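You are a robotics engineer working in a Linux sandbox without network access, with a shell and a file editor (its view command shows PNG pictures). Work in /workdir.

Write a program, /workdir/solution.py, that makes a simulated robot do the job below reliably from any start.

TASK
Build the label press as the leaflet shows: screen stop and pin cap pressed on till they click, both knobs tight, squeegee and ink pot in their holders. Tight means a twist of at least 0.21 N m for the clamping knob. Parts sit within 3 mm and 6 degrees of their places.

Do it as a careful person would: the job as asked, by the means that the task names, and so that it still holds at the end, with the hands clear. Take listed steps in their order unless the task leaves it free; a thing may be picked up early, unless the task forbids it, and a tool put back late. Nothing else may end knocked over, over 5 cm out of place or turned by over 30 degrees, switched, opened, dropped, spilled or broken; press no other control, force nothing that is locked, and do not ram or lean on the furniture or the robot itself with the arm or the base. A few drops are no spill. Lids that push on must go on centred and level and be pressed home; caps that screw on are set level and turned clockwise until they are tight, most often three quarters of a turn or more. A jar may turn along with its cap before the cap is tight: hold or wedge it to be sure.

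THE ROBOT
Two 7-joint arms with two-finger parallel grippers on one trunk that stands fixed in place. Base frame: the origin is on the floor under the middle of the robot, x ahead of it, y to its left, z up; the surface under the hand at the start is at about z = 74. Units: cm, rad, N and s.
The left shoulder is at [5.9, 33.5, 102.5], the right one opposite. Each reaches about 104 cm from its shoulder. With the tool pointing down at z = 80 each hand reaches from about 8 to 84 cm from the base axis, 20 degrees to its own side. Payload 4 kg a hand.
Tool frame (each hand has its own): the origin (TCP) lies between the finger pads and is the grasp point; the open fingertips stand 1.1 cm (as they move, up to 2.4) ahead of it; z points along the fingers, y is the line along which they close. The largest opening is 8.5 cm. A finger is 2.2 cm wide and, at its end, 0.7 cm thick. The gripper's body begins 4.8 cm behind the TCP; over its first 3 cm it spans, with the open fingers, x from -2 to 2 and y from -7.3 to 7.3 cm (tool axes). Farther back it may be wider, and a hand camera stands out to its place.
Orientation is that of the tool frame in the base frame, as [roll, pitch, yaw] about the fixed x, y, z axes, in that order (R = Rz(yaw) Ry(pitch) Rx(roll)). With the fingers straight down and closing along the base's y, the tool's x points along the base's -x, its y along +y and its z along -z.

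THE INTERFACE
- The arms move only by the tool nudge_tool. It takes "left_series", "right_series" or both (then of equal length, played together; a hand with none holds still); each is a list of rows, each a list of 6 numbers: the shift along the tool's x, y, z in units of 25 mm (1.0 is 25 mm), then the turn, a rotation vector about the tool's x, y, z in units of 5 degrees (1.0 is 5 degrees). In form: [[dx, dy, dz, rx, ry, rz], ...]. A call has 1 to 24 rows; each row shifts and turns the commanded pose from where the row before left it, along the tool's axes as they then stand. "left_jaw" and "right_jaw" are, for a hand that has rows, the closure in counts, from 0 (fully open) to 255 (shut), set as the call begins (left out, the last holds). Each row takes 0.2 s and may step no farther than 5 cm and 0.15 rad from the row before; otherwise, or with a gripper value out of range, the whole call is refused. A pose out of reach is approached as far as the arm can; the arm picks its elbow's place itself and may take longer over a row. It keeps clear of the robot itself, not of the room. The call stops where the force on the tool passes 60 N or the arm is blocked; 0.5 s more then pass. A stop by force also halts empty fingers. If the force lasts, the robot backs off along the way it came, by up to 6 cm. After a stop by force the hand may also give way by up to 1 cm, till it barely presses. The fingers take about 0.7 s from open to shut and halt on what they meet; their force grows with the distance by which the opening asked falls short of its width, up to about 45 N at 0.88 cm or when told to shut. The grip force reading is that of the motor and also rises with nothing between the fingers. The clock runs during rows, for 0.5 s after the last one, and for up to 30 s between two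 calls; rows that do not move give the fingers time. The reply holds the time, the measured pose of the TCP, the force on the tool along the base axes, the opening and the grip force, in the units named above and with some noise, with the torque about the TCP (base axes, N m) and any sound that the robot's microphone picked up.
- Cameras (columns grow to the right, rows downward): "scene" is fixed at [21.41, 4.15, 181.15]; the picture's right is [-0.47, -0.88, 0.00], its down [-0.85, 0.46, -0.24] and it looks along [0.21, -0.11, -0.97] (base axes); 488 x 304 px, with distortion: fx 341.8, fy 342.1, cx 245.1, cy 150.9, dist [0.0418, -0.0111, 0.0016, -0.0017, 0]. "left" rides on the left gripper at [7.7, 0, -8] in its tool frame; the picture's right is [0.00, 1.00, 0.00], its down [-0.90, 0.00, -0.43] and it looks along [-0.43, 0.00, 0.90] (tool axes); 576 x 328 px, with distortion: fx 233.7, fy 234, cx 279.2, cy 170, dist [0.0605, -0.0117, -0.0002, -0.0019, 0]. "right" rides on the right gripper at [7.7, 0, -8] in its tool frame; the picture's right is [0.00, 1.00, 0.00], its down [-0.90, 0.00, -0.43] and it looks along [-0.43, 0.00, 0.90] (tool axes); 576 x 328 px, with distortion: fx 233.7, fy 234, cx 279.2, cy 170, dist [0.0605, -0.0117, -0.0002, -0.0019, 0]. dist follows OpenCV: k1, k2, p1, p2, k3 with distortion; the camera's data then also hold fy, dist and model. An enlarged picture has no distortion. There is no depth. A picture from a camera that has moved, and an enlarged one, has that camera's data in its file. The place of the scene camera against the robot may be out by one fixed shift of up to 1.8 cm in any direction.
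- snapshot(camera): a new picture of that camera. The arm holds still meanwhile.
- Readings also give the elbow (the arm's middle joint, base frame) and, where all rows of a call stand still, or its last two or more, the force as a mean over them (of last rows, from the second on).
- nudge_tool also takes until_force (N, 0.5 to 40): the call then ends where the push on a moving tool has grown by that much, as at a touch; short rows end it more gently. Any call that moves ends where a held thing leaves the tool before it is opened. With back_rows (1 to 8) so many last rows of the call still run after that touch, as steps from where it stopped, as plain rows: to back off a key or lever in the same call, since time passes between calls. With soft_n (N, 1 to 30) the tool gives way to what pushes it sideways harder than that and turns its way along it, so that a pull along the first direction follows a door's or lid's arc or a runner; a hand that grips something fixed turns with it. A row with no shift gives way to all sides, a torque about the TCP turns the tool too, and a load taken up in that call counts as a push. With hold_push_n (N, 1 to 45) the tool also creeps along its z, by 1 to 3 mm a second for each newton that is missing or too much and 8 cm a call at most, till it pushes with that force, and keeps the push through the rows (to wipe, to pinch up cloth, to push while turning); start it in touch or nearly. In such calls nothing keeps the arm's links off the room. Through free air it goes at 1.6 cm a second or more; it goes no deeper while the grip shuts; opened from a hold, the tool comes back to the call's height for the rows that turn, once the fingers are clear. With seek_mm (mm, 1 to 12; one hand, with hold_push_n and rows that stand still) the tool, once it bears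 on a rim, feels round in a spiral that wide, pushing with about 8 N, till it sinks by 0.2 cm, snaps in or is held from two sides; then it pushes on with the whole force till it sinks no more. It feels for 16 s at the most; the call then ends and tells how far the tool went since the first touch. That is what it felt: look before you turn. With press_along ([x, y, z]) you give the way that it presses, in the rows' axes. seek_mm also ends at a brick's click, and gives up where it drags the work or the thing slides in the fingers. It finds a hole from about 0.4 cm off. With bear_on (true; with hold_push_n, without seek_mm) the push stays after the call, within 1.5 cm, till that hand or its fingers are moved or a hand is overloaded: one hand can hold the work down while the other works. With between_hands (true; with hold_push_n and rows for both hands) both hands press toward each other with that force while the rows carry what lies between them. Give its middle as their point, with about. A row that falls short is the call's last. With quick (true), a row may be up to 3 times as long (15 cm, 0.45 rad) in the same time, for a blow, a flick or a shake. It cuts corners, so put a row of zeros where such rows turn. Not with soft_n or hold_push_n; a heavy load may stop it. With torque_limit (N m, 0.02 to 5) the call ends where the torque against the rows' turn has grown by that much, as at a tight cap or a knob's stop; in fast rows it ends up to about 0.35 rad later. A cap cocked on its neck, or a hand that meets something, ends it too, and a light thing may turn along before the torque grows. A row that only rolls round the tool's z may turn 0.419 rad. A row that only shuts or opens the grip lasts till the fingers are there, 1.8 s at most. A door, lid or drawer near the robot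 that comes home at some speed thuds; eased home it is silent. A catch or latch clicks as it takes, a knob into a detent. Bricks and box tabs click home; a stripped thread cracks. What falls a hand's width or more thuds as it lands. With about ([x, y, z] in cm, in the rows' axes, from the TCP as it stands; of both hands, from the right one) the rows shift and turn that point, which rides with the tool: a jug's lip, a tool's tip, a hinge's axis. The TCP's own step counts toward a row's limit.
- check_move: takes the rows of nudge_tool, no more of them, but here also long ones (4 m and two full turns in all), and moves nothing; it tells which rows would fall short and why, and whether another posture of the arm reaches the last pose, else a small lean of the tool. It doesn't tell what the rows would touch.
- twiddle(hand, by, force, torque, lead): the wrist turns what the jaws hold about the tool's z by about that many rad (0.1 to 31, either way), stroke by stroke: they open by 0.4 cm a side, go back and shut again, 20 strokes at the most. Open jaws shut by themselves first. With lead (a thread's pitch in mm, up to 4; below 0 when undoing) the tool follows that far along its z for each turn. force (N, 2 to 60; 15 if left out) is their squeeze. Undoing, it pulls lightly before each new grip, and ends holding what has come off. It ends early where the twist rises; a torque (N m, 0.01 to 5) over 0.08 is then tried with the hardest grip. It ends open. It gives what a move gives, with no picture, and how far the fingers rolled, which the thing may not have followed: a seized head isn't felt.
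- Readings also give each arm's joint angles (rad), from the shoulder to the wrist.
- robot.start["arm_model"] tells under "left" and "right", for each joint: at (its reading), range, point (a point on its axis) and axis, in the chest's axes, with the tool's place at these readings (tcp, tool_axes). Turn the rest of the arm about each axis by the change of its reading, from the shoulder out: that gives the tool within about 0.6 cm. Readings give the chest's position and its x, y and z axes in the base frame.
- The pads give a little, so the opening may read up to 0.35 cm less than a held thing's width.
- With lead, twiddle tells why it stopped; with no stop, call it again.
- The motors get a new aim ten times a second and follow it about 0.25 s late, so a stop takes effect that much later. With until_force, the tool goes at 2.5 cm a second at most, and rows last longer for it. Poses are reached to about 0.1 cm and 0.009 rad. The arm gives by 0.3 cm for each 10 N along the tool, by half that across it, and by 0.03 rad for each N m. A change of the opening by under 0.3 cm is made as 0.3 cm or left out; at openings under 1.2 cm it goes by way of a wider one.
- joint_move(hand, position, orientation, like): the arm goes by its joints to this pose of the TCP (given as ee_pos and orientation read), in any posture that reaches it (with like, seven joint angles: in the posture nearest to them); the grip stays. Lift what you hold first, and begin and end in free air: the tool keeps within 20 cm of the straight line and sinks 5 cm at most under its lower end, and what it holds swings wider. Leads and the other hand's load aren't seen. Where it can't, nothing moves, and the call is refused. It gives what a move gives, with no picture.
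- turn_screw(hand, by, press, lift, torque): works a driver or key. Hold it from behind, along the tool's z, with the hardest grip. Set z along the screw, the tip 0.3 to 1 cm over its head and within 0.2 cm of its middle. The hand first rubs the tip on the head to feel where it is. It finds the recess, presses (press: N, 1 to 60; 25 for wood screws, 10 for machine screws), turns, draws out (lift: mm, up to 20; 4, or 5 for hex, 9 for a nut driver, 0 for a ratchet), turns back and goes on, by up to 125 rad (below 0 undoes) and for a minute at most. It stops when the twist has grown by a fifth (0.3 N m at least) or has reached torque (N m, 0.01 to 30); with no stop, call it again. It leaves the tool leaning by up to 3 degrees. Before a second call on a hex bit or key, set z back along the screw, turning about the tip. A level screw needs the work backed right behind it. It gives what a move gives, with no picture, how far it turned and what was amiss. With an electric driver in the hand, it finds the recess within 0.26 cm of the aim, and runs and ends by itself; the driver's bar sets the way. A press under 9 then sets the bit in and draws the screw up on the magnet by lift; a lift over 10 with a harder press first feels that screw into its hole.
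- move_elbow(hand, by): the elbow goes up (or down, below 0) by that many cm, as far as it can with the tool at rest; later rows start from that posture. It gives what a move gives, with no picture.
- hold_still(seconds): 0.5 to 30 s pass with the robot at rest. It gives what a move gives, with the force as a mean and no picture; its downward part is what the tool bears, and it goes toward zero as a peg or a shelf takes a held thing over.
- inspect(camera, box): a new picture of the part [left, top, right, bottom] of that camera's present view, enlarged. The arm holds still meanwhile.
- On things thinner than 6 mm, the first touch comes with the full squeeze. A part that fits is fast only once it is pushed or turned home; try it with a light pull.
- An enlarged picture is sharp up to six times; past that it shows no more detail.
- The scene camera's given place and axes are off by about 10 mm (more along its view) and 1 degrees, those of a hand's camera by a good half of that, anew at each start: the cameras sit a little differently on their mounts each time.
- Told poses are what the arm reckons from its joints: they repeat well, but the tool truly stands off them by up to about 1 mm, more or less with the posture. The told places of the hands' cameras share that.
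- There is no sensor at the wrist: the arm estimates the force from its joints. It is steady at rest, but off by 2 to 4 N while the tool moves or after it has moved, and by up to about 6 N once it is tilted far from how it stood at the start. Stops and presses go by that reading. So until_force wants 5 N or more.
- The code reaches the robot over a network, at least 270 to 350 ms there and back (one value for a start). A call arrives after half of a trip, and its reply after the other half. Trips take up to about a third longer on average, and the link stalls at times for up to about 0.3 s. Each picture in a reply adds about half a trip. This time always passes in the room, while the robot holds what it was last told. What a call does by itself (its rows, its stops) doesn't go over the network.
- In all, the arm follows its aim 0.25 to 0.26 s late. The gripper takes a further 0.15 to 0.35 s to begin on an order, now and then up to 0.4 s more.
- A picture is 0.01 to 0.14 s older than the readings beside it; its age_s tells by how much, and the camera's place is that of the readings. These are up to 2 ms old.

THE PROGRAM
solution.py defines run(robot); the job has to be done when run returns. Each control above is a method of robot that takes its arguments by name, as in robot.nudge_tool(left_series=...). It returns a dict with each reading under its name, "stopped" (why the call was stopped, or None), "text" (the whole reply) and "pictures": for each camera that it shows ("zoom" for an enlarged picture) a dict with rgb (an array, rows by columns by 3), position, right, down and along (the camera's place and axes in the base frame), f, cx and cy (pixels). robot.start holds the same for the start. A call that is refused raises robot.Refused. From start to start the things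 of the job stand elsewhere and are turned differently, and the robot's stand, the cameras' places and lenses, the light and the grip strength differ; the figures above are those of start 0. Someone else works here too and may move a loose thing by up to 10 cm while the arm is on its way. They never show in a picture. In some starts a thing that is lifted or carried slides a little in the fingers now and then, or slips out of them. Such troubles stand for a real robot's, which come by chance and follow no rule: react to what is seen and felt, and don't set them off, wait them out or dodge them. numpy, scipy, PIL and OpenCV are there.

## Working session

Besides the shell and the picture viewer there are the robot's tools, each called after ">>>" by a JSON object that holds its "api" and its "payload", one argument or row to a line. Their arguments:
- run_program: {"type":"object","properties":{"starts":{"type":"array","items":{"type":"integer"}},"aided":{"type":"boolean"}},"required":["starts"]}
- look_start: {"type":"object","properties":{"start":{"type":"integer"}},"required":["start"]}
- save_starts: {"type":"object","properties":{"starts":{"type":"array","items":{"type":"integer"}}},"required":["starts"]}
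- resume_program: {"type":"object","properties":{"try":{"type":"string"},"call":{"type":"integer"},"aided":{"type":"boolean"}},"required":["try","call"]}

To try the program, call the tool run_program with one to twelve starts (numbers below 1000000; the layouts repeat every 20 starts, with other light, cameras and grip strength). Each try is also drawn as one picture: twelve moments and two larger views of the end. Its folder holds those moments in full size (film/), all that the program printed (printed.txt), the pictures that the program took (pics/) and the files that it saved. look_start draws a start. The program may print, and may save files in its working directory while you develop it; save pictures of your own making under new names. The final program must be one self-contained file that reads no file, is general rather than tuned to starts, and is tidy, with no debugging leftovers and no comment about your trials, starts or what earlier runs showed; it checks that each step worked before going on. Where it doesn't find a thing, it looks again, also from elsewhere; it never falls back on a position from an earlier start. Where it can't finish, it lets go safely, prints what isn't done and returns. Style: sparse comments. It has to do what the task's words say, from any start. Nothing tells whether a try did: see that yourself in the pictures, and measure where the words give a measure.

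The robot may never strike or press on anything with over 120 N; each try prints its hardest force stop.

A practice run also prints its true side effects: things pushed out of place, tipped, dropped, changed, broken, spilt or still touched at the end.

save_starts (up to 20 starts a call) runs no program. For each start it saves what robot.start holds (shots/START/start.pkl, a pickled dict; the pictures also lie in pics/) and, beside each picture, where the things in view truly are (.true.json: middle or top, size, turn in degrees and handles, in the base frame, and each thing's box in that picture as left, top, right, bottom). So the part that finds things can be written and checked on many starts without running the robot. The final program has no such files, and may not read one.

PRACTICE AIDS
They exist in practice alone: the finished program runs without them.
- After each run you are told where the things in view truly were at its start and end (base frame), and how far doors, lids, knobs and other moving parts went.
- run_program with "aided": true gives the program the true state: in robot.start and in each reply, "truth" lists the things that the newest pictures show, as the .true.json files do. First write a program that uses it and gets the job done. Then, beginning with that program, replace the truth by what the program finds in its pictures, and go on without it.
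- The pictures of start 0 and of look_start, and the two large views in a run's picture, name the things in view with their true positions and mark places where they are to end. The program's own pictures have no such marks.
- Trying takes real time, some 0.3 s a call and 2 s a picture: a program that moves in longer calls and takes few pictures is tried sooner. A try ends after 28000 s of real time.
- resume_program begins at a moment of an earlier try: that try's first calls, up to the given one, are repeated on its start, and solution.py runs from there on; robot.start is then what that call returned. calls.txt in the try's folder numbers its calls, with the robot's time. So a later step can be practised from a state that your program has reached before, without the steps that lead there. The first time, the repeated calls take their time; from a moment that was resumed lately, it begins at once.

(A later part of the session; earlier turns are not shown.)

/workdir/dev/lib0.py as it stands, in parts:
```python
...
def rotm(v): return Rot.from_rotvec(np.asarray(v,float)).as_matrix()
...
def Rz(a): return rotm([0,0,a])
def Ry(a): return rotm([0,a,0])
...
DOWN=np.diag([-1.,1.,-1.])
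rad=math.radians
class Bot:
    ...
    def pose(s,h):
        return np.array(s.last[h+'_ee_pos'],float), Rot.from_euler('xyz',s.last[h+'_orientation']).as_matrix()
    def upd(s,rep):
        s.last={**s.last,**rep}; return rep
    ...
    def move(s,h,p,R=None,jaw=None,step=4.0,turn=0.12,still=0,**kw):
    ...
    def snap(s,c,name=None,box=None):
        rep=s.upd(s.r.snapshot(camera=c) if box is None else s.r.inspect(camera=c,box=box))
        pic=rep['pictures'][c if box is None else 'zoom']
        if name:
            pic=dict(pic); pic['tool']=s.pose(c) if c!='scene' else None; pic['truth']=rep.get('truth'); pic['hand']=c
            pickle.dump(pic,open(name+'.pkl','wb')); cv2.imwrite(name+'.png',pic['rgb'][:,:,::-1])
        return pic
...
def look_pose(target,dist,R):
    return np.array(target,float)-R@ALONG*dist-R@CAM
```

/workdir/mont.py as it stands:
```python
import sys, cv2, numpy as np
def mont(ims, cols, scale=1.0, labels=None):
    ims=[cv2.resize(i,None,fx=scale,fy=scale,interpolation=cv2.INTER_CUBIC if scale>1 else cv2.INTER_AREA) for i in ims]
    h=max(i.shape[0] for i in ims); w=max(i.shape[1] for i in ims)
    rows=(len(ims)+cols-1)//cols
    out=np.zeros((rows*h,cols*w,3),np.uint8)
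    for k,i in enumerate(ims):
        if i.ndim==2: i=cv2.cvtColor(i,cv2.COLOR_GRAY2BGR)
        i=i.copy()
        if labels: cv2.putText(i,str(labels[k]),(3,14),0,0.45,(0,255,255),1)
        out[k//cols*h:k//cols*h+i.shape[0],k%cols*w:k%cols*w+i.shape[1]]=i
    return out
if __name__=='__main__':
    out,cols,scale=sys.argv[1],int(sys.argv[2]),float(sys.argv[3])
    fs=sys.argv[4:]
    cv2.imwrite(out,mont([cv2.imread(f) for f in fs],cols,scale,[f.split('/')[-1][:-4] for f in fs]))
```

```bash
cd /workdir; ls runs/002_start0 runs/002_start0/*/ | head -80; cut -c1-600 runs/002_start0/printed.txt | head -32; cat runs/002_start0/calls.txt | cut -c1-200
```

```text
runs/002_start0:
calls.txt
film
film.png
leaf.pkl
leaf.png
leaf0.pkl
leaf0.png
leaf1.pkl
leaf1.png
leaf2.pkl
leaf2.png
leaf3.pkl
leaf3.png
leaf4.pkl
leaf4.png
leaf5.pkl
leaf5.png
leaf6.pkl
leaf6.png
leaf7.pkl
leaf7.png
leaf8.pkl
leaf8.png
pics
printed.txt
solution.py

runs/002_start0/film/:
00_0s.png
01_0s.png
02_0s.png
03_5s.png
04_5s.png
05_5s.png
06_5s.png
07_5s.png
08_5s.png
09_9s.png
10_9s.png
11_9s.png

runs/002_start0/pics/:
000_left.json
000_left.png
000_right.json
000_right.png
000_scene.json
000_scene.png
003_right.json
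003_right.png
004_zoom.json
004_zoom.png
005_zoom.json
005_zoom.png
007_zoom.json
007_zoom.png
008_zoom.json
008_zoom.png
009_zoom.json
009_zoom.png
010_zoom.json
010_zoom.png
011_zoom.json
011_zoom.png
012_zoom.json
012_zoom.png
013_zoom.json
013_zoom.png
[{'name': 'press base', 'centre': [50.4, -18.0, 77.3], 'size': [23.0, 26.6, 6.6], 'yaw': -96.0, 'tilt': 0, 'foot_top_z': [74.0, 80.6]}, {'name': 'platen post', 'centre': [39.2, -1.1, 76.0], 'size': [3.0, 3.0, 4.0], 'yaw': -30.0, 'tilt': 0, 'foot_top_z': [74.0, 78.0]}, {'name': 'label platen', 'centre': [45.2, 11.7, 75.0], 'size': [5.6, 10.0, 2.0], 'yaw': -50.0, 'tilt': 0, 'foot_top_z': [74.0, 76.0]}, {'name': 'hinge block', 'centre': [69.6, -2.4, 77.7], 'size': [1.6, 3.2, 7.4], 'yaw': 156.0, 'tilt': 0, 'foot_top_z': [74.0, 81.4]}, {'name': 'hinge block', 'centre': [59.1, -2.1, 77.7], 'size': [
move left [ 45  40 110] err [-0.09  0.01  0.09] [-0.06 -0.11 -0.07] F [1.0, -0.2, -1.5] op 8.51 None []
move right [ 65.77  -1.19 109.22] err [-0.13  0.1  -0.1 ] [-0.14  0.34 -0.1 ] F [-0.3, -0.4, 1.5] op 8.51 None []
t: 3.9
left_ee_pos: [44.93, 40.01, 110.06]
left_orientation: [3.14, 0.0, -3.142]
left_force: [0.9, 0.1, -2.0]
left_torque: [0.03, 0.07, 0.41]
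left_opening: 8.51
left_grasp_force: 0.1
left_joint angles: [-0.859, 0.321, -0.951, 1.438, 0.262, 1.515, 3.06]
left_elbow: [13.71, 43.22, 142.6]
right_ee_pos: [65.64, -1.09, 109.12]
right_orientation: [-3.138, 0.518, 3.037]
right_force: [-0.3, -0.4, 1.5]
right_torque: [0.17, 0.04, 0.21]
right_opening: 8.51
right_grasp_force: 0.0
right_joint angles: [0.349, 0.703, -0.7, 0.962, 0.878, 1.335, 2.082]
right_elbow: [31.49, -24.51, 134.8]
right joints allow a turn about the tool's z of: [5.934, -1.047]
chest position: [-0.02, 0.01, 102.48]
chest axes: [[1.0, 0.0, 0.0], [0.0, 1.0, 0.0001], [0.0, -0.0001, 1.0]] 2.266324520111084
1.0508265495300293
{'position': array([ 5.5120e+01, -7.0000e-02,  1.1235e+02]), 'right': array([ 0.1054,  0.9945, -0.0013]), 'down': array([ 0.5651, -0.0589,  0.8229]), 'along': array([ 0.8183, -0.0875, -0.5682]), 'f': 865.6, 'cx': 694.3, 'cy': 610.7, 'age_s': 0.038, 'rgb': (326, 576, 3), 'tool': (array([ 65.64,  -1.09, 109.12]), array([[-0.8640633 ,  0.10617054,  0.49205938],
       [ 0.09070568,  0.99434304, -0.05526668],
       [-0.49514351, -0.00312133, -0.8688056 ]])), 'hand': 'right'} 0.8112351894378662
{'position': array([ 5.5110e+01, -7.0000e-02,  1.1236e+02]), 'right': array([ 0.1053,  0.9945, -0.0012]), 'down': array([ 0.565 , -0.0589,  0.8229]), 'along': array([ 0.8184, -0.0874, -0.5681]), 'f': 884.2, 'cx': 228.8, 'cy': 624.5, 'age_s': 0.021, 'rgb': (326, 576, 3), 'tool': (array([ 65.64,  -1.09, 109.12]), array([[-0.8640633 ,  0.10617054,  0.49205938],
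       [ 0.09070568,  0.99434304, -0.05526668],
       [-0.49514351, -0.00312133, -0.8688056 ]])), 'hand': 'right'} 0.7562484741210938
{'position': array([ 5.5110e+01, -7.0000e-02,  1.1236e+02]), 'right': array([ 0.1053,  0.9945, -0.0012]), 'down': array([ 0.5651, -0.0589,  0.8229]), 'along': array([ 0.8183, -0.0874, -0.5682]), 'f': 864.8, 'cx': -232.1, 'cy': 609.6, 'age_s': 0.014, 'rgb': (326, 576, 3), 'tool': (array([ 65.64,  -1.09, 109.12]), array([[-0.8640633 ,  0.10617054,  0.49205938],
       [ 0.09070568,  0.99434304, -0.05526668],
1 1.7 s nudge_tool
2 3.9 s nudge_tool
3 4.2 s snapshot
4 4.7 s inspect
5 5.1 s inspect
6 5.6 s inspect
7 6.0 s inspect
8 6.5 s inspect
9 7.0 s inspect
10 7.5 s inspect
11 7.9 s inspect
12 8.4 s inspect
```

```bash
cd /workdir; python3 - <<'E'
import pickle,cv2,numpy as np
d='runs/002_start0/'
f=1500;W,H=2300,1400;cx,cy=1150,1080
out=np.zeros((H,W,3),np.uint8)
u,v=np.meshgrid(np.arange(W),np.arange(H))
for k in range(9):
    p=pickle.load(open(d+f'leaf{k}.pkl','rb'))
    mx=((u-cx)/f*p['f']+p['cx']).astype('f4'); my=((v-cy)/f*p['f']+p['cy']).astype('f4')
    im=cv2.remap(p['rgb'],mx,my,cv2.INTER_CUBIC)
    m=(mx>1)&(mx<574)&(my>1)&(my<324)
    out[m]=im[m]
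cv2.imwrite('view/a.png',out[::-1,::-1,::-1])
E
```

```text
(no output)
```

View /workdir/view/a.png

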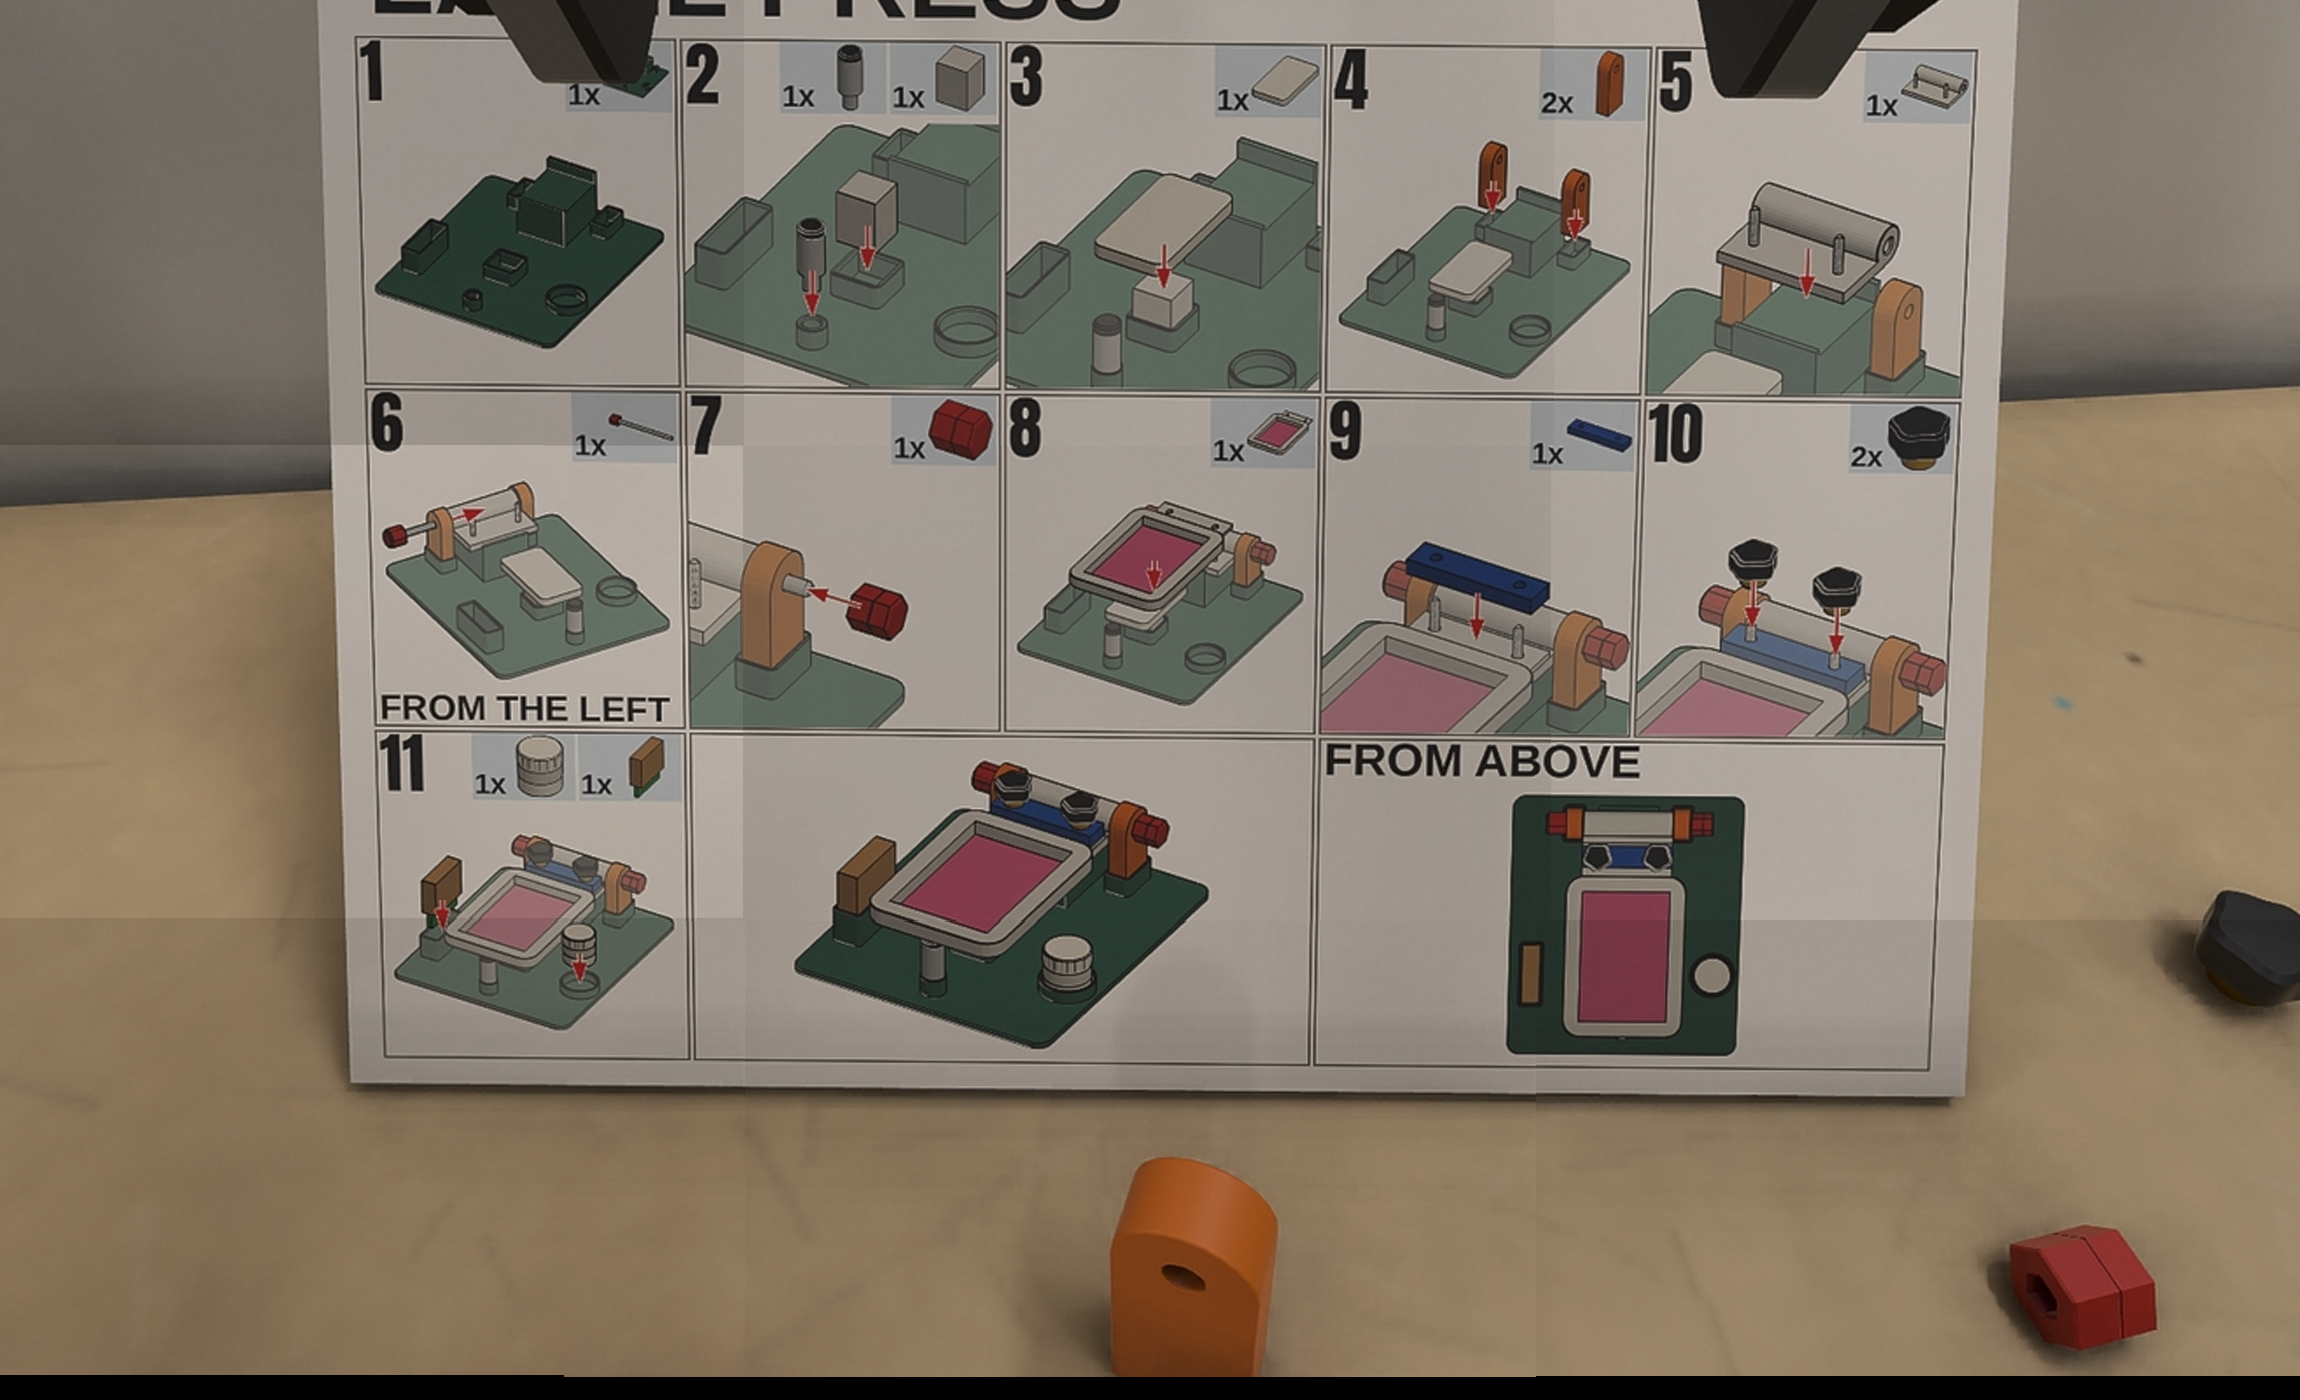

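```bash
cd /workdir; cat >> dev/lib0.py <<'E'
def project(pic,P):
    P=np.atleast_2d(P)-pic['position']
    x=P@pic['right']/(P@pic['along']); y=P@pic['down']/(P@pic['along'])
    if 'dist' in pic:
        k1,k2,p1,p2,k3=pic['dist']; r=x*x+y*y; g=1+k1*r+k2*r*r
        x,y=x*g+2*p1*x*y+p2*(r+2*x*x), y*g+p1*(r+2*y*y)+2*p2*x*y
    return np.c_[pic['f']*x+pic['cx'],pic.get('fy',pic['f'])*y+pic['cy']]
def view(b,h,target,yaw,tilt,dist,size,name,wide=False):
    # tilt: angle of the optical axis from vertical
    R=Rz(rad(yaw))@Ry(rad(25.4-tilt))@DOWN
    p=look_pose(target,dist,R)
    b.move(h,p,R,still=2)
    if wide: b.snap(h,name+'_w')
    pc=b.r.start['pictures'][h]
    w=min(size/dist*pc['f']/2,160)
    b.snap(h,name,[int(pc['cx']-w),int(pc['cy']-w),int(pc['cx']+w),int(pc['cy']+w)])
E
cat dev/lib0.py > solution.py; cat >> solution.py <<'E'
def run(robot):
    b=Bot(robot)
    b.move('left',[40,45,110])
    k=0
    for yaw,tilt in [(0,0),(0,35),(0,-25),(60,30),(100,30),(100,-25),(170,25),(170,0),(-40,30)]:
        view(b,'right',[50.4,-18,75],yaw,tilt,36,36,f'base{k}',True); k+=1
    for nm,t,sz in [('head',[65.3,-43.9,75.7],13),('screen',[47,-48.9,74.7],25),('knob',[40.8,-36.2,75.1],5),('cap',[68.9,-23.2,75],5)]:
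        for k,(yaw,tilt) in enumerate([(0,0),(0,45),(80,45),(0,-35),(-50,45)]):
            if nm=='cap' and tilt<0: yaw,tilt=90,-35
            view(b,'right',t,yaw,tilt,27,sz,f'{nm}{k}')
    b.move('right',[40,-45,110],DOWN)
    for nm,t,sz in [('post',[39.2,-1.1,76],7),('platen',[45.2,11.7,75],13),('block',[59.1,-2.1,77.7],10),('pin',[66.4,13.3,76],19),('bar',[44.3,34.5,74.5],11),('sq',[48.7,22.8,74.9],10),('pot',[61.5,31,76],7),('stop',[56.8,9.4,74.9],7),('fix',[50.5,1,75],8)]:
        for k,(yaw,tilt) in enumerate([(0,0),(0,45),(-80,45),(-20,-30),(50,45)]):
            view(b,'left',t,yaw,tilt,27,sz,f'{nm}{k}',k==0)
E
```

```text
(no output)
```

>>> {"api": "run_program", "payload": {
  "starts": [0],
  "aided": true
}}

```text
start 0: the program ran to its end; ended at 303 s after 168 calls; force stops 2, the hardest at 65 N; side effects: none; picture: runs/003_start0/film.png
truly, at the start (base frame, cm): press base middle [50.4, -18.0, 77.3], turned -96.0 degrees; platen post middle [39.2, -1.1, 76.0], turned -30.0 degrees; label platen middle [45.2, 11.7, 75.0], turned -50.0 degrees; hinge block middle [69.6, -2.4, 77.7], turned 156.0 degrees; hinge block middle [59.1, -2.1, 77.7], turned 116.0 degrees; press head middle [65.3, -43.9, 75.7], turned 162.0 degrees; hinge pin middle [66.4, 13.3, 76.4], turned 0.0 degrees; printing screen middle [47.0, -48.9, 74.7], turned 84.0 degrees; clamp bar middle [44.3, 34.5, 74.5], turned 97.0 degrees; squeegee middle [48.7, 22.8, 74.9], turned -97.0 degrees; white ink pot middle [61.5, 31.0, 76.0], turned -6.0 degrees; pin cap middle [68.9, -23.2, 75.0], turned 97.0 degrees; screen stop middle [56.8, 9.4, 74.9], turned -2.0 degrees; clamping knob middle [40.8, -36.2, 75.1], turned -54.0 degrees; clamping knob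 middle [76.4, -33.0, 75.1], turned 169.0 degrees; leaflet middle [85.3, -3.2, 87.3], turned -96.0 degrees
truly, at the end (base frame, cm): press base middle [50.4, -18.0, 77.3], turned -96.0 degrees; platen post middle [39.2, -1.1, 76.0], turned -30.0 degrees; label platen middle [45.2, 11.7, 75.0], turned -50.0 degrees; hinge block middle [69.6, -2.4, 77.7], turned 156.0 degrees; hinge block middle [59.1, -2.1, 77.7], turned 116.0 degrees; press head middle [65.3, -43.9, 75.7], turned 162.0 degrees; hinge pin middle [70.3, 14.8, 74.8], turned -175.0 degrees; printing screen middle [47.0, -48.9, 74.7], turned 84.0 degrees; clamp bar middle [44.3, 34.5, 74.5], turned 97.0 degrees; squeegee middle [48.7, 22.8, 74.9], turned -97.0 degrees; white ink pot middle [57.7, 36.0, 76.0], turned 3.0 degrees; pin cap middle [68.9, -23.2, 75.0], turned 97.0 degrees; screen stop middle [56.8, 9.4, 74.9], turned -2.0 degrees; clamping knob middle [40.8, -36.2, 75.1], turned -54.0 degrees; clamping knob middle [76.4, -33.0, 75.1], turned 169.0 degrees
ve left [54.9  30.64 87.01] err [-0.93  1.99 -1.96] [-11.35  -5.5   -5.4 ] F [1.1, -0.9, -1.6] op 8.19 None []
move left [38.41 27.48 88.63] err [-1.29  3.69 -3.12] [-11.28  -5.65  -5.08] F [-0.1, 0.2, -1.9] op 8.19 None []
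move left [52.21 22.8  91.37] err [-2.07  3.25 -0.85] [-11.38  -5.58  -5.26] F [-0.8, -0.3, -2.9] op 8.19 None []
move left [39.54 22.8  89.03] err [-1.2   3.86 -1.94] [-11.23  -3.24  -5.65] F [-0.8, -0.5, -0.8] op 8.19 None []
move left [47.11 31.82 89.03] err [-0.4   2.99 -3.21] [-11.39  -3.65  -5.11] F [1.3, -0.6, -1.3] op 8.19 None []
move left [59.3  18.94 87.41] err [-3.23  3.83 -0.11] [-19.95 -11.25 -12.53] F [-1.0, -0.4, -1.3] op 8.19 None []
move left [42.81 15.78 89.03] err [-3.52  7.55 -2.94] [-19.91 -11.19 -12.27] F [0.4, 0.3, -0.8] op 8.19 None []
move left [65.01 31.   92.47] err [-1.34  3.72 -3.03] [-20.   -11.1  -12.38] F [0.2, -0.8, -2.2] op 8.19 None []
move left [52.34 31.   90.13] err [-0.44  5.06 -5.65] [-19.7  -11.29 -12.14] F [0.4, 0.9, -1.8] op 8.19 None []
move left [59.91 40.02 90.13] err [ 1.41  3.05 -6.83] [-19.78 -10.96 -12.01] F [1.4, -1.9, -2.0] op 8.19 None []
move left [72.1  27.14 88.51] err [-4.4   5.45 -1.39] [-36.5  -25.75 -25.54] F [1.3, -0.3, -2.4] op 8.19 None []
move left [55.61 23.98 90.13] err [-3.4  11.46 -9.  ] [-36.5  -25.67 -25.73] F [-0.1, 0.1, -2.0] op 8.19 None []
move left [60.31  9.4  91.37] err [-12.19  15.27  -0.17] [-36.58 -25.85 -25.52] F [0.6, -0.8, -2.7] op 8.19 None []
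move left [47.64  9.4  89.03] err [-8.46 16.92 -5.59] [-35.77 -23.   -26.53] F [0.1, -0.8, -2.1] op 8.19 None []
move left [55.21 18.42 89.03] err [-5.12 12.22 -6.17] [-35.9  -23.02 -26.48] F [1.7, -1.6, -1.7] op 8.19 None []
move left [67.4   5.54 87.41] err [-13.62  11.25   6.21] [-35.89 -23.19 -26.64] F [0.9, 0.9, -2.3] op 8.19 None []
move left [50.91  2.38 89.03] err [-10.9   17.56  -0.12] [-34.86 -16.27 -36.15] F [1.5, -0.2, -1.3] op 8.19 None []
move left [54.01  1.   91.47] err [-12.59  18.1    1.23] [-34.88 -16.28 -36.27] F [1.7, 0.6, -2.4] op 8.19 None []
move left [41.34  1.   89.13] err [-7.97 21.77 -2.35] [-32.18  -9.26 -38.48] F [1.1, 0.5, -1.6] op 8.19 None []
move left [48.91 10.02 89.13] err [-3.97 14.46 -3.97] [-32.13  -9.04 -38.48] F [-0.1, -0.6, -1.2] op 8.19 None []
move left [61.1  -2.86 87.51] err [-14.85  11.56   5.86] [-32.16  -9.1  -38.43] F [-0.3, 1.2, -3.6] op 8.19 None []
move left [44.61 -6.02 89.13] err [-12.16  22.1    1.91] [-31.65  -5.41 -42.89] F [1.1, 0.5, -1.5] op 8.19 None []
```

```bash
cd /workdir; grep move runs/003_start0/printed.txt | cut -c1-160 | head -56
```

```text
move left [ 40  45 110] err [-0.06  0.01  0.04] [-0.18 -0.23 -0.  ] F [1.7, -0.2, -0.8] op 8.51 None []
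move right [ 53.91 -18.   100.47] err [ 0.03  0.07 -0.02] [ 0.08 -0.13  0.17] F [0.1, 0.4, 1.4] op 8.51 None []
move right [ 38.67 -18.    97.88] err [-0.04 -0.03 -0.01] [-0.03 -0.2   0.09] F [0.0, -0.4, 1.4] op 8.51 None []
move right [ 64.35 -18.    96.6 ] err [-8.59  0.08  0.49] [ -0.19 -20.03  -0.07] F [-0.5, -1.4, 0.8] op 8.51 None []
move right [ 45.55 -26.4   98.81] err [-8.18  0.02 -6.13] [-1.200e-01 -2.019e+01  2.000e-02] F [-1.3, -0.1, 0.5] op 8.51 None []
move right [ 52.08 -27.55  98.81] err [-9.88  0.34 -4.39] [  1.1  -20.18  -7.61] F [1.3, -1.7, 1.5] op 8.51 None []
move right [47.98 -4.27 96.6 ] err [-5.94  0.73 -4.69] [  1.   -20.24  -7.48] F [0.1, -1.8, 3.6] op 8.51 None []
move right [ 57.87 -19.32  99.57] err [-15.45  14.41  -7.25] [-25.2  -49.92 -74.53] F [0.1, 1.7, 1.8] op 8.51 None []
move right [ 46.94 -17.39 100.47] err [-4.59 12.65 -8.51] [ -5.73 -32.49 -73.92] F [0.0, -0.8, 3.6] op 8.51 None []
move right [ 42.97 -11.77  98.81] err [-0.61  7.03 -6.84] [-50.49  48.31 115.82] F [0.0, -0.8, 3.6] op 8.51 None []
move right [ 68.81 -43.9   92.17] err [-26.42  39.28  -0.6 ] [-34.21   3.    91.67] F [2.3, 0.0, 3.9] op 8.51 None []
move right [ 56.14 -43.9   89.83] err [-12.95  26.77   4.95] [-34.41   3.15  91.85] F [-0.1, 0.9, -0.8] op 8.51 None []
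move right [ 63.71 -52.92  89.83] err [-20.22  36.24   4.85] [-25.86 -16.73  17.25] F [0.8, -1.1, 2.6] op 8.51 None []
move right [ 77.63 -43.9   87.18] err [-26.2   35.11   5.09] [ -8.55 -29.34  44.32] F [0.5, 0.0, 2.9] op 8.51 None []
move right [ 59.41 -36.88  89.83] err [-21.84  21.54  -3.41] [ -9.63 -14.53  50.96] F [0.7, -0.4, 0.6] op 8.51 None []
move right [ 50.51 -48.9   91.17] err [-9.73 19.19 -1.76] [ -9.6  -14.88  50.77] F [-0.7, -0.7, 1.2] op 8.51 None []
move right [ 37.84 -48.9   88.83] err [-2.06 12.03 -2.35] [-15.26  -2.62  49.62] F [-0.3, -0.8, -0.1] op 8.51 None []
move right [ 45.41 -57.92  88.83] err [-6.01 21.15 -1.8 ] [-11.68  -8.99  -5.82] F [0.3, -0.2, 0.6] op 8.51 None []
move right [ 59.33 -48.9   86.18] err [-6.37 18.54 -0.94] [ -6.87 -15.36   2.9 ] F [-0.6, 0.0, 0.7] op 8.51 None []
move right [ 41.11 -41.88  88.83] err [-6.62 17.7  -6.76] [ -6.65 -15.6    2.72] F [0.4, -0.5, 0.4] op 8.51 None []
move right [ 44.31 -36.2   91.57] err [-7.71 18.1  -6.72] [ -6.99 -15.49   2.62] F [0.5, 0.8, 1.3] op 8.51 None []
move right [ 31.64 -36.2   89.23] err [-2.14 17.46 -7.83] [-7.15  1.65  1.59] F [1.3, 0.1, 2.2] op 8.51 None []
move right [ 39.21 -45.22  89.23] err [-8.94 25.92 -7.7 ] [ -7.49  -2.87 -71.55] F [0.4, -2.3, 1.3] op 8.51 None []
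move right [ 53.13 -36.2   86.58] err [-10.03   6.15  -6.8 ] [ -7.51  -2.99 -71.74] F [-0.7, -1.6, 2.6] op 8.51 None []
move right [ 34.91 -29.18  89.23] err [ 9.24 18.82 -9.29] [ -7.52  -3.31 -71.85] F [3.2, -1.4, 1.8] op 8.51 None []
move right [ 72.41 -23.2   91.47] err [-10.76 -20.39  -5.56] [ -7.79  -2.99 -71.62] F [0.3, -1.3, -0.7] op 8.51 None []
move right [ 59.74 -23.2   89.13] err [-2.14 -8.76 -6.98] [ -7.65  -3.   -71.67] F [1.3, -0.6, 0.6] op 8.51 None []
move right [ 67.31 -32.22  89.13] err [-15.94  -9.65  -5.41] [ -7.57  -3.12 -71.68] F [-0.1, -1.8, 2.3] op 8.51 None []
move right [ 68.9  -10.87  86.48] err [ -5.9  -28.31  -5.07] [ 21.02 -27.69 -71.44] F [-0.4, -1.2, 1.3] op 8.51 None []
move right [ 63.01 -16.18  89.13] err [ -7.12 -18.94  -9.04] [ 20.91 -27.75 -71.43] F [0.5, -0.1, 1.3] op 8.51 None []
move right [ 40 -45 110] err [  1.18  15.01 -30.2 ] [  17.42  -29.42 -105.52] F [-1.4, -0.2, 2.4] op 8.51 None []
move left [42.71 -1.1  92.47] err [ 0.02 -0.05 -0.03] [0.02 0.1  0.02] F [1.5, 0.1, -1.7] op 8.51 None []
move left [30.04 -1.1  90.13] err [ 0.08 -0.02 -0.  ] [ 0.09 -0.17 -0.29] F [0.7, -0.5, -2.4] op 8.51 None []
move left [37.61  7.92 90.13] err [ 0.03 -0.01 -0.  ] [-0.21 -0.12  0.13] F [-0.4, -0.8, -1.8] op 8.51 None []
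move left [49.8  -4.96 88.51] err [-3.47  3.71  0.51] [-17.73 -14.54 -14.84] F [0.2, -0.4, -1.4] op 8.51 None []
move left [33.31 -8.12 90.13] err [-3.64  7.96 -3.53] [-17.44 -14.89 -14.58] F [0.6, -0.7, -0.9] op 8.51 None []
move left [48.71 11.7  91.47] err [ 0.75  3.66 -4.38] [-17.54 -14.57 -14.7 ] F [1.4, -1.6, -2.5] op 8.51 None []
move left [36.04 11.7  89.13] err [ 4.44  5.11 -6.6 ] [-16.2   -5.59 -15.96] F [-0.9, -0.4, -0.5] op 8.51 None []
move left [43.61 20.72 89.13] err [ 6.62  2.45 -8.  ] [-16.32  -5.67 -16.05] F [0.0, -1.2, -2.7] op 8.51 None []
move left [55.8   7.84 87.51] err [ 1.16  2.55 -3.53] [-27.32 -14.28 -24.36] F [1.2, 0.2, -1.8] op 8.51 None []
move left [39.31  4.68 89.13] err [ 1.4   9.49 -7.94] [-27.18 -14.44 -23.88] F [-0.1, -0.4, -0.3] op 8.51 None []
move left [62.61 -2.1  94.17] err [-4.96  5.54  1.62] [-27.39 -14.3  -24.25] F [0.5, -0.8, -1.8] op 8.51 None []
move left [49.94 -2.1  91.83] err [-3.17  8.59 -2.13] [-27.2  -14.41 -23.99] F [0.5, -0.8, -1.7] op 8.51 None []
move left [57.51  6.92 91.83] err [-0.01  4.37 -3.25] [-27.4  -14.46 -24.11] F [0.7, -0.4, -2.8] op 8.51 None []
move left [69.7  -5.96 90.21] err [-8.6   6.38  3.77] [-45.78 -28.68 -37.37] F [1.3, 0.7, 0.0] op 8.51 None []
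move left [53.21 -9.12 91.83] err [-6.09 14.76 -5.73] [-45.65 -28.6  -37.11] F [-0.2, -0.4, -1.9] op 8.51 None []
move left [69.91 13.3  92.47] err [ 4.38 -0.99 -6.47] [-45.92 -28.82 -36.99] F [2.1, -0.2, -2.4] op 8.51 None []
move left [57.24 13.3  90.13] err [  9.03   1.33 -12.27] [-43.6  -26.7  -37.53] F [6.5, -1.4, 16.5] op 8.51 None []
move left [64.81 22.32 90.13] err [  5.94  -6.68 -11.85] [-44.29  -8.91   8.02] F [-0.8, -0.3, -3.4] op 8.51 stopped in row 7 (left hand): the force on the tool
move left [77.    9.44 88.51] err [-3.26  3.29 -4.73] [-46.62 -43.09 -15.05] F [0.3, -0.8, -2.1] op 8.51 None []
move left [60.51  6.28 90.13] err [  1.54   6.28 -11.48] [-40.22 -40.35 -21.03] F [-2.3, -2.1, -3.7] op 8.58 stopped in row 16 (left hand): the force on the too
move left [47.81 34.5  90.97] err [-0.48  0.26 -1.44] [-2.9  -2.2   1.52] F [0.0, -0.5, -2.3] op 8.19 None []
move left [35.14 34.5  88.63] err [ 0.68 -0.2  -1.67] [-3.    1.54  1.49] F [0.3, 1.4, -3.5] op 8.19 None []
move left [42.71 43.52 88.63] err [ 0.45  0.01 -2.49] [-3.01  1.67  1.48] F [1.0, -0.9, -2.1] op 8.19 None []
move left [54.9  30.64 87.01] err [-0.93  1.99 -1.96] [-11.35  -5.5   -5.4 ] F [1.1, -0.9, -1.6] op 8.19 None []
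move left [38.41 27.48 88.63] err [-1.29  3.69 -3.12] [-11.28  -5.65  -5.08] F [-0.1, 0.2, -1.9] op 8.19 None []
```

```bash
cd /workdir; python3 mont.py view/a.png 3 1.3 runs/003_start0/base?.png; python3 -c "
import cv2; print(cv2.imread('runs/003_start0/base0.png').shape)"
```

```text
(326, 576, 3)
```

View /workdir/view/a.png

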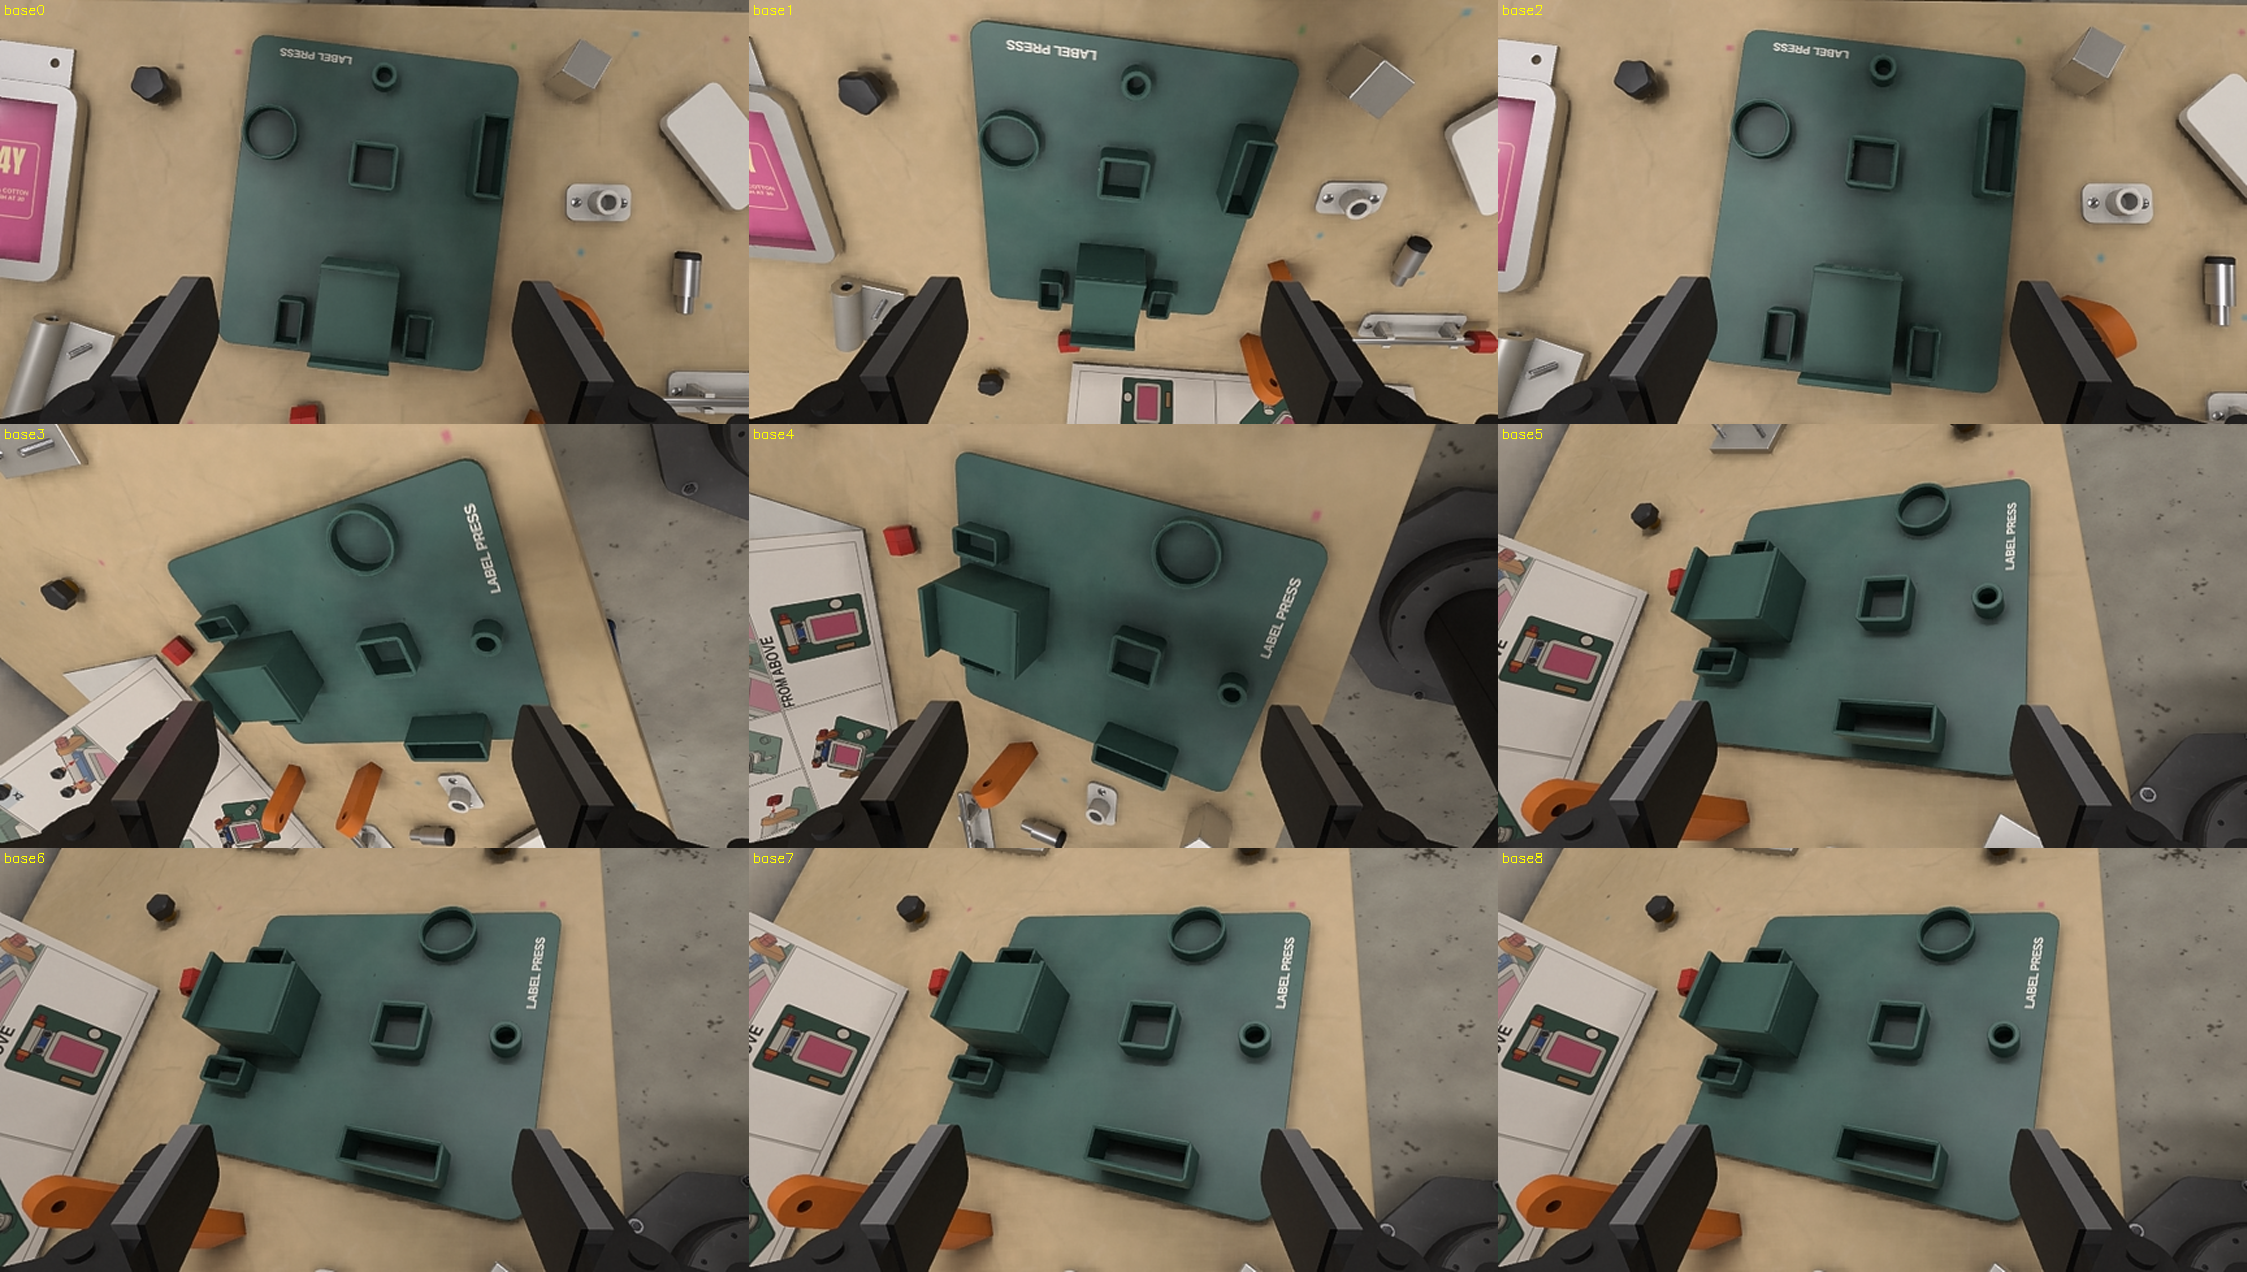

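```bash
cd /workdir; cat > dev/kin0.py <<'E'
class Arm:
    def __init__(s,m,chest):
        s.at=np.array(m['at']); s.lim=np.array(m['range']); s.pt=np.array(m['point'])+chest; s.ax=np.array(m['axis'])
        s.ax/=np.linalg.norm(s.ax,axis=1)[:,None]
        s.tcp=np.array(m['tcp'])+chest; s.R=Rot.from_matrix(np.array(m['tool_axes']).T).as_matrix()
        pts,axs,p,R=s.fk(np.zeros(7))
        s.sg=np.sign(axs[::2,2]); s.R0=R; s.S=s.pt[1].copy()
        s.L1=pts[3,2]-pts[1,2]; s.L2=pts[5,2]-pts[3,2]; s.L3=p[2]-pts[5,2]
    def fk(s,q):
        R=np.eye(3); t=np.zeros(3); pts=[]; axs=[]
        for i in range(7):
            pts.append(R@s.pt[i]+t); axs.append(R@s.ax[i])
            Q=rotm(s.ax[i]*(q[i]-s.at[i])); t=t+R@(s.pt[i]-Q@s.pt[i]); R=R@Q
        return np.array(pts),np.array(axs),R@s.tcp+t,R@s.R
    def postures(s,p,R):
        W=p-R[:,2]*s.L3; d=W-s.S; D=np.linalg.norm(d); d=d/D
        if D>s.L1+s.L2-0.05: return np.zeros((0,7)),np.zeros((0,3))
        a=(s.L1**2-s.L2**2+D*D)/(2*D); r=math.sqrt(max(s.L1**2-a*a,0))
        u=np.array([0,0,1.])-d*d[2]; u/=np.linalg.norm(u); v=np.cross(d,u)
        sw=np.radians(np.arange(-90,91,5))[:,None]
        E=s.S+a*d+r*(np.cos(sw)*u+np.sin(sw)*v)
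        z1=(E-s.S)/s.L1; z2=(W-E)/s.L2; y=np.cross(z1,z2); y/=np.linalg.norm(y,axis=1)[:,None]
        A=np.stack([np.cross(y,z1),y,z1],2); B=np.stack([np.cross(y,z2),y,z2],2)
        C=B.transpose(0,2,1)@(R@s.R0.T)
        def zyz(M): return np.arctan2(M[:,1,2],M[:,0,2]),np.arccos(np.clip(M[:,2,2],-1,1)),np.arctan2(M[:,2,1],-M[:,2,0])
        q=np.c_[(*zyz(A),np.arccos((z1*z2).sum(1)),*zyz(C))]
        q[:,::2]*=s.sg
        return q,E
    def best(s,p,R):
        q,E=s.postures(np.array(p,float),R)
        if not len(q): return None,-1
        m=np.minimum(q-s.lim[:,0],s.lim[:,1]-q).min(1)
        sw=np.abs(np.arange(-90,91,5))
        k=np.argmax(np.minimum(m,0.3)-0.002*sw)
        return q[k],m[k]
E
cat > dev/goto0.py <<'E'
def goto(b,h,p,R,top=103):
    q,m=b.arm[h].best(p,R)
    if m<0.05: print('unreachable',h,p,m); return False
    p0,R0=b.pose(h); b.cmd[h]=(p0,R0)
    if p0[2]<92: b.move(h,[p0[0],p0[1],92])
    p1=np.array([p[0],p[1],max(p[2],92)])
    try:
        rep=b.upd(b.r.joint_move(hand=h,position=[float(x) for x in p1],orientation=[float(x) for x in Rot.from_matrix(R).as_euler('xyz')],like=[float(x) for x in q]))
    except b.r.Refused as e:
        print('refused',e); return False
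    print('jm',rep['t'],np.round(q,2),np.round(np.array(rep[h+'_joint angles'])-q,2),np.round(b.pose(h)[0]-p1,2),rep['stopped'])
    b.cmd[h]=(p1,R)
    b.move(h,p,R,still=1)
    return True
def view(b,h,target,yaw,tilt,dist,size,name,wide=False):
    R=Rz(rad(yaw))@Ry(rad(25.4-tilt))@DOWN
    p=look_pose(target,dist,R)
    if not goto(b,h,p,R): return
    if wide: b.snap(h,name+'_w')
    pc=b.r.start['pictures'][h]
    w=min(size/dist*pc['f']/2,160)
    b.snap(h,name,[int(pc['cx']-w),int(pc['cy']-w*.57),int(pc['cx']+w),int(pc['cy']+w*.57)])
E
cat dev/lib0.py dev/kin0.py > /tmp/t.py; cat >> /tmp/t.py <<'E'
d=pickle.load(open('/workdir/shots/0/start.pkl','rb'))
for h in ('left','right'):
    a=Arm(d['arm_model'][h],np.array(d['chest position']))
    print(a.sg,a.R0.round(2),a.L1,a.L2,a.L3); print(a.fk(np.zeros(7))[0].round(2))
    p=np.array(d[h+'_ee_pos']);R=Rot.from_euler('xyz',d[h+'_orientation']).as_matrix()
    q,E=a.postures(p,R); k=np.argmin(np.linalg.norm(E-d[h+'_elbow'],axis=1)); print(k,q[k].round(2),d[h+'_joint angles'])
E
python3 /tmp/t.py
cat dev/lib0.py dev/kin0.py dev/goto0.py > solution.py; cat >> solution.py <<'E'
def run(robot):
    b=Bot(robot); b.arm={h:Arm(robot.start['arm_model'][h],np.array(robot.start['chest position'])) for h in ('left','right')}
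    b.move('left',[40,45,110])
    print(robot.check_move(right_series=[[0,0,0,0,0,-20],[-20,0,0,0,0,0]]))
    print(robot.check_move(right_series=[[0,0,0,0,0,2]]))
    k=0
    for yaw,tilt in [(0,0),(0,35),(60,30),(100,40),(-80,30),(-90,0),(170,0),(180,-30),(-40,45),(90,0)]:
        view(b,'right',[50.4,-18,75],yaw,tilt,33,46,f'base{k}',True); k+=1
    for nm,t,sz in [('head',[65.3,-43.9,75.7],20),('screen',[47,-48.9,74.7],36),('knob',[40.8,-36.2,75.1],10),('cap',[68.9,-23.2,75],10),
                    ('rest',[59.5,-19,78],24),('sock',[47.5,-17.7,75],10),('boss',[40,-17,75],10),('ring',[45,-26,75],10),('sqh',[46,-8.5,76],14)]:
        for k,(yaw,tilt) in enumerate([(0,0),(0,50),(80,50),(-80,50)]):
            view(b,'right',t,yaw,tilt,25,sz,f'{nm}{k}')
    goto(b,'right',[40,-45,110],DOWN)
    for nm,t,sz in [('post',[39.2,-1.1,76],11),('platen',[45.2,11.7,75],18),('block',[59.1,-2.1,77.7],14),('pin',[66.4,13.3,76],19),('bar',[44.3,34.5,74.5],11),('sq',[48.7,22.8,74.9],13),('pot',[61.5,31,76],10),('stop',[56.8,9.4,74.9],10),('fix',[50.5,1,75],10)]:
        for k,(yaw,tilt) in enumerate([(0,0),(0,50),(-80,50),(70,50)]):
            view(b,'left',t,yaw,tilt,25,sz,f'{nm}{k}',k==0)
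E
```

```text
[-1.  1.  1.  1.] [[-1.  0. -0.]
 [-0. -1.  0.]
 [-0.  0.  1.]] 42.07912480630635 31.436085390279715 30.950039083834156
[[  5.98  33.01  89.64]
 [  5.98  33.54 102.48]
 [  5.99  34.18 123.52]
 [  5.98  33.55 144.56]
 [  5.98  32.91 165.41]
 [  5.98  32.89 176.  ]
 [  5.98  32.87 192.75]]
16 [-0.1   0.32 -0.44  1.41  0.14  1.44  2.81] [-0.096, 0.323, -0.41, 1.405, 0.129, 1.442, 2.831]
[ 1. -1. -1. -1.] [[-1. -0.  0.]
 [ 0. -1. -0.]
 [ 0. -0.  1.]] 42.070498278691005 31.4374664340053 30.95000420720399
[[  5.98 -32.99  89.64]
 [  5.98 -33.53 102.48]
 [  5.98 -34.16 123.52]
 [  5.98 -33.52 144.55]
 [  5.97 -32.89 165.39]
 [  5.97 -32.87 175.99]
 [  5.97 -32.85 192.74]]
24 [-0.35  0.52 -0.99  1.49  0.44  1.36  2.48] [-0.34, 0.539, -0.962, 1.478, 0.445, 1.358, 2.492]
```

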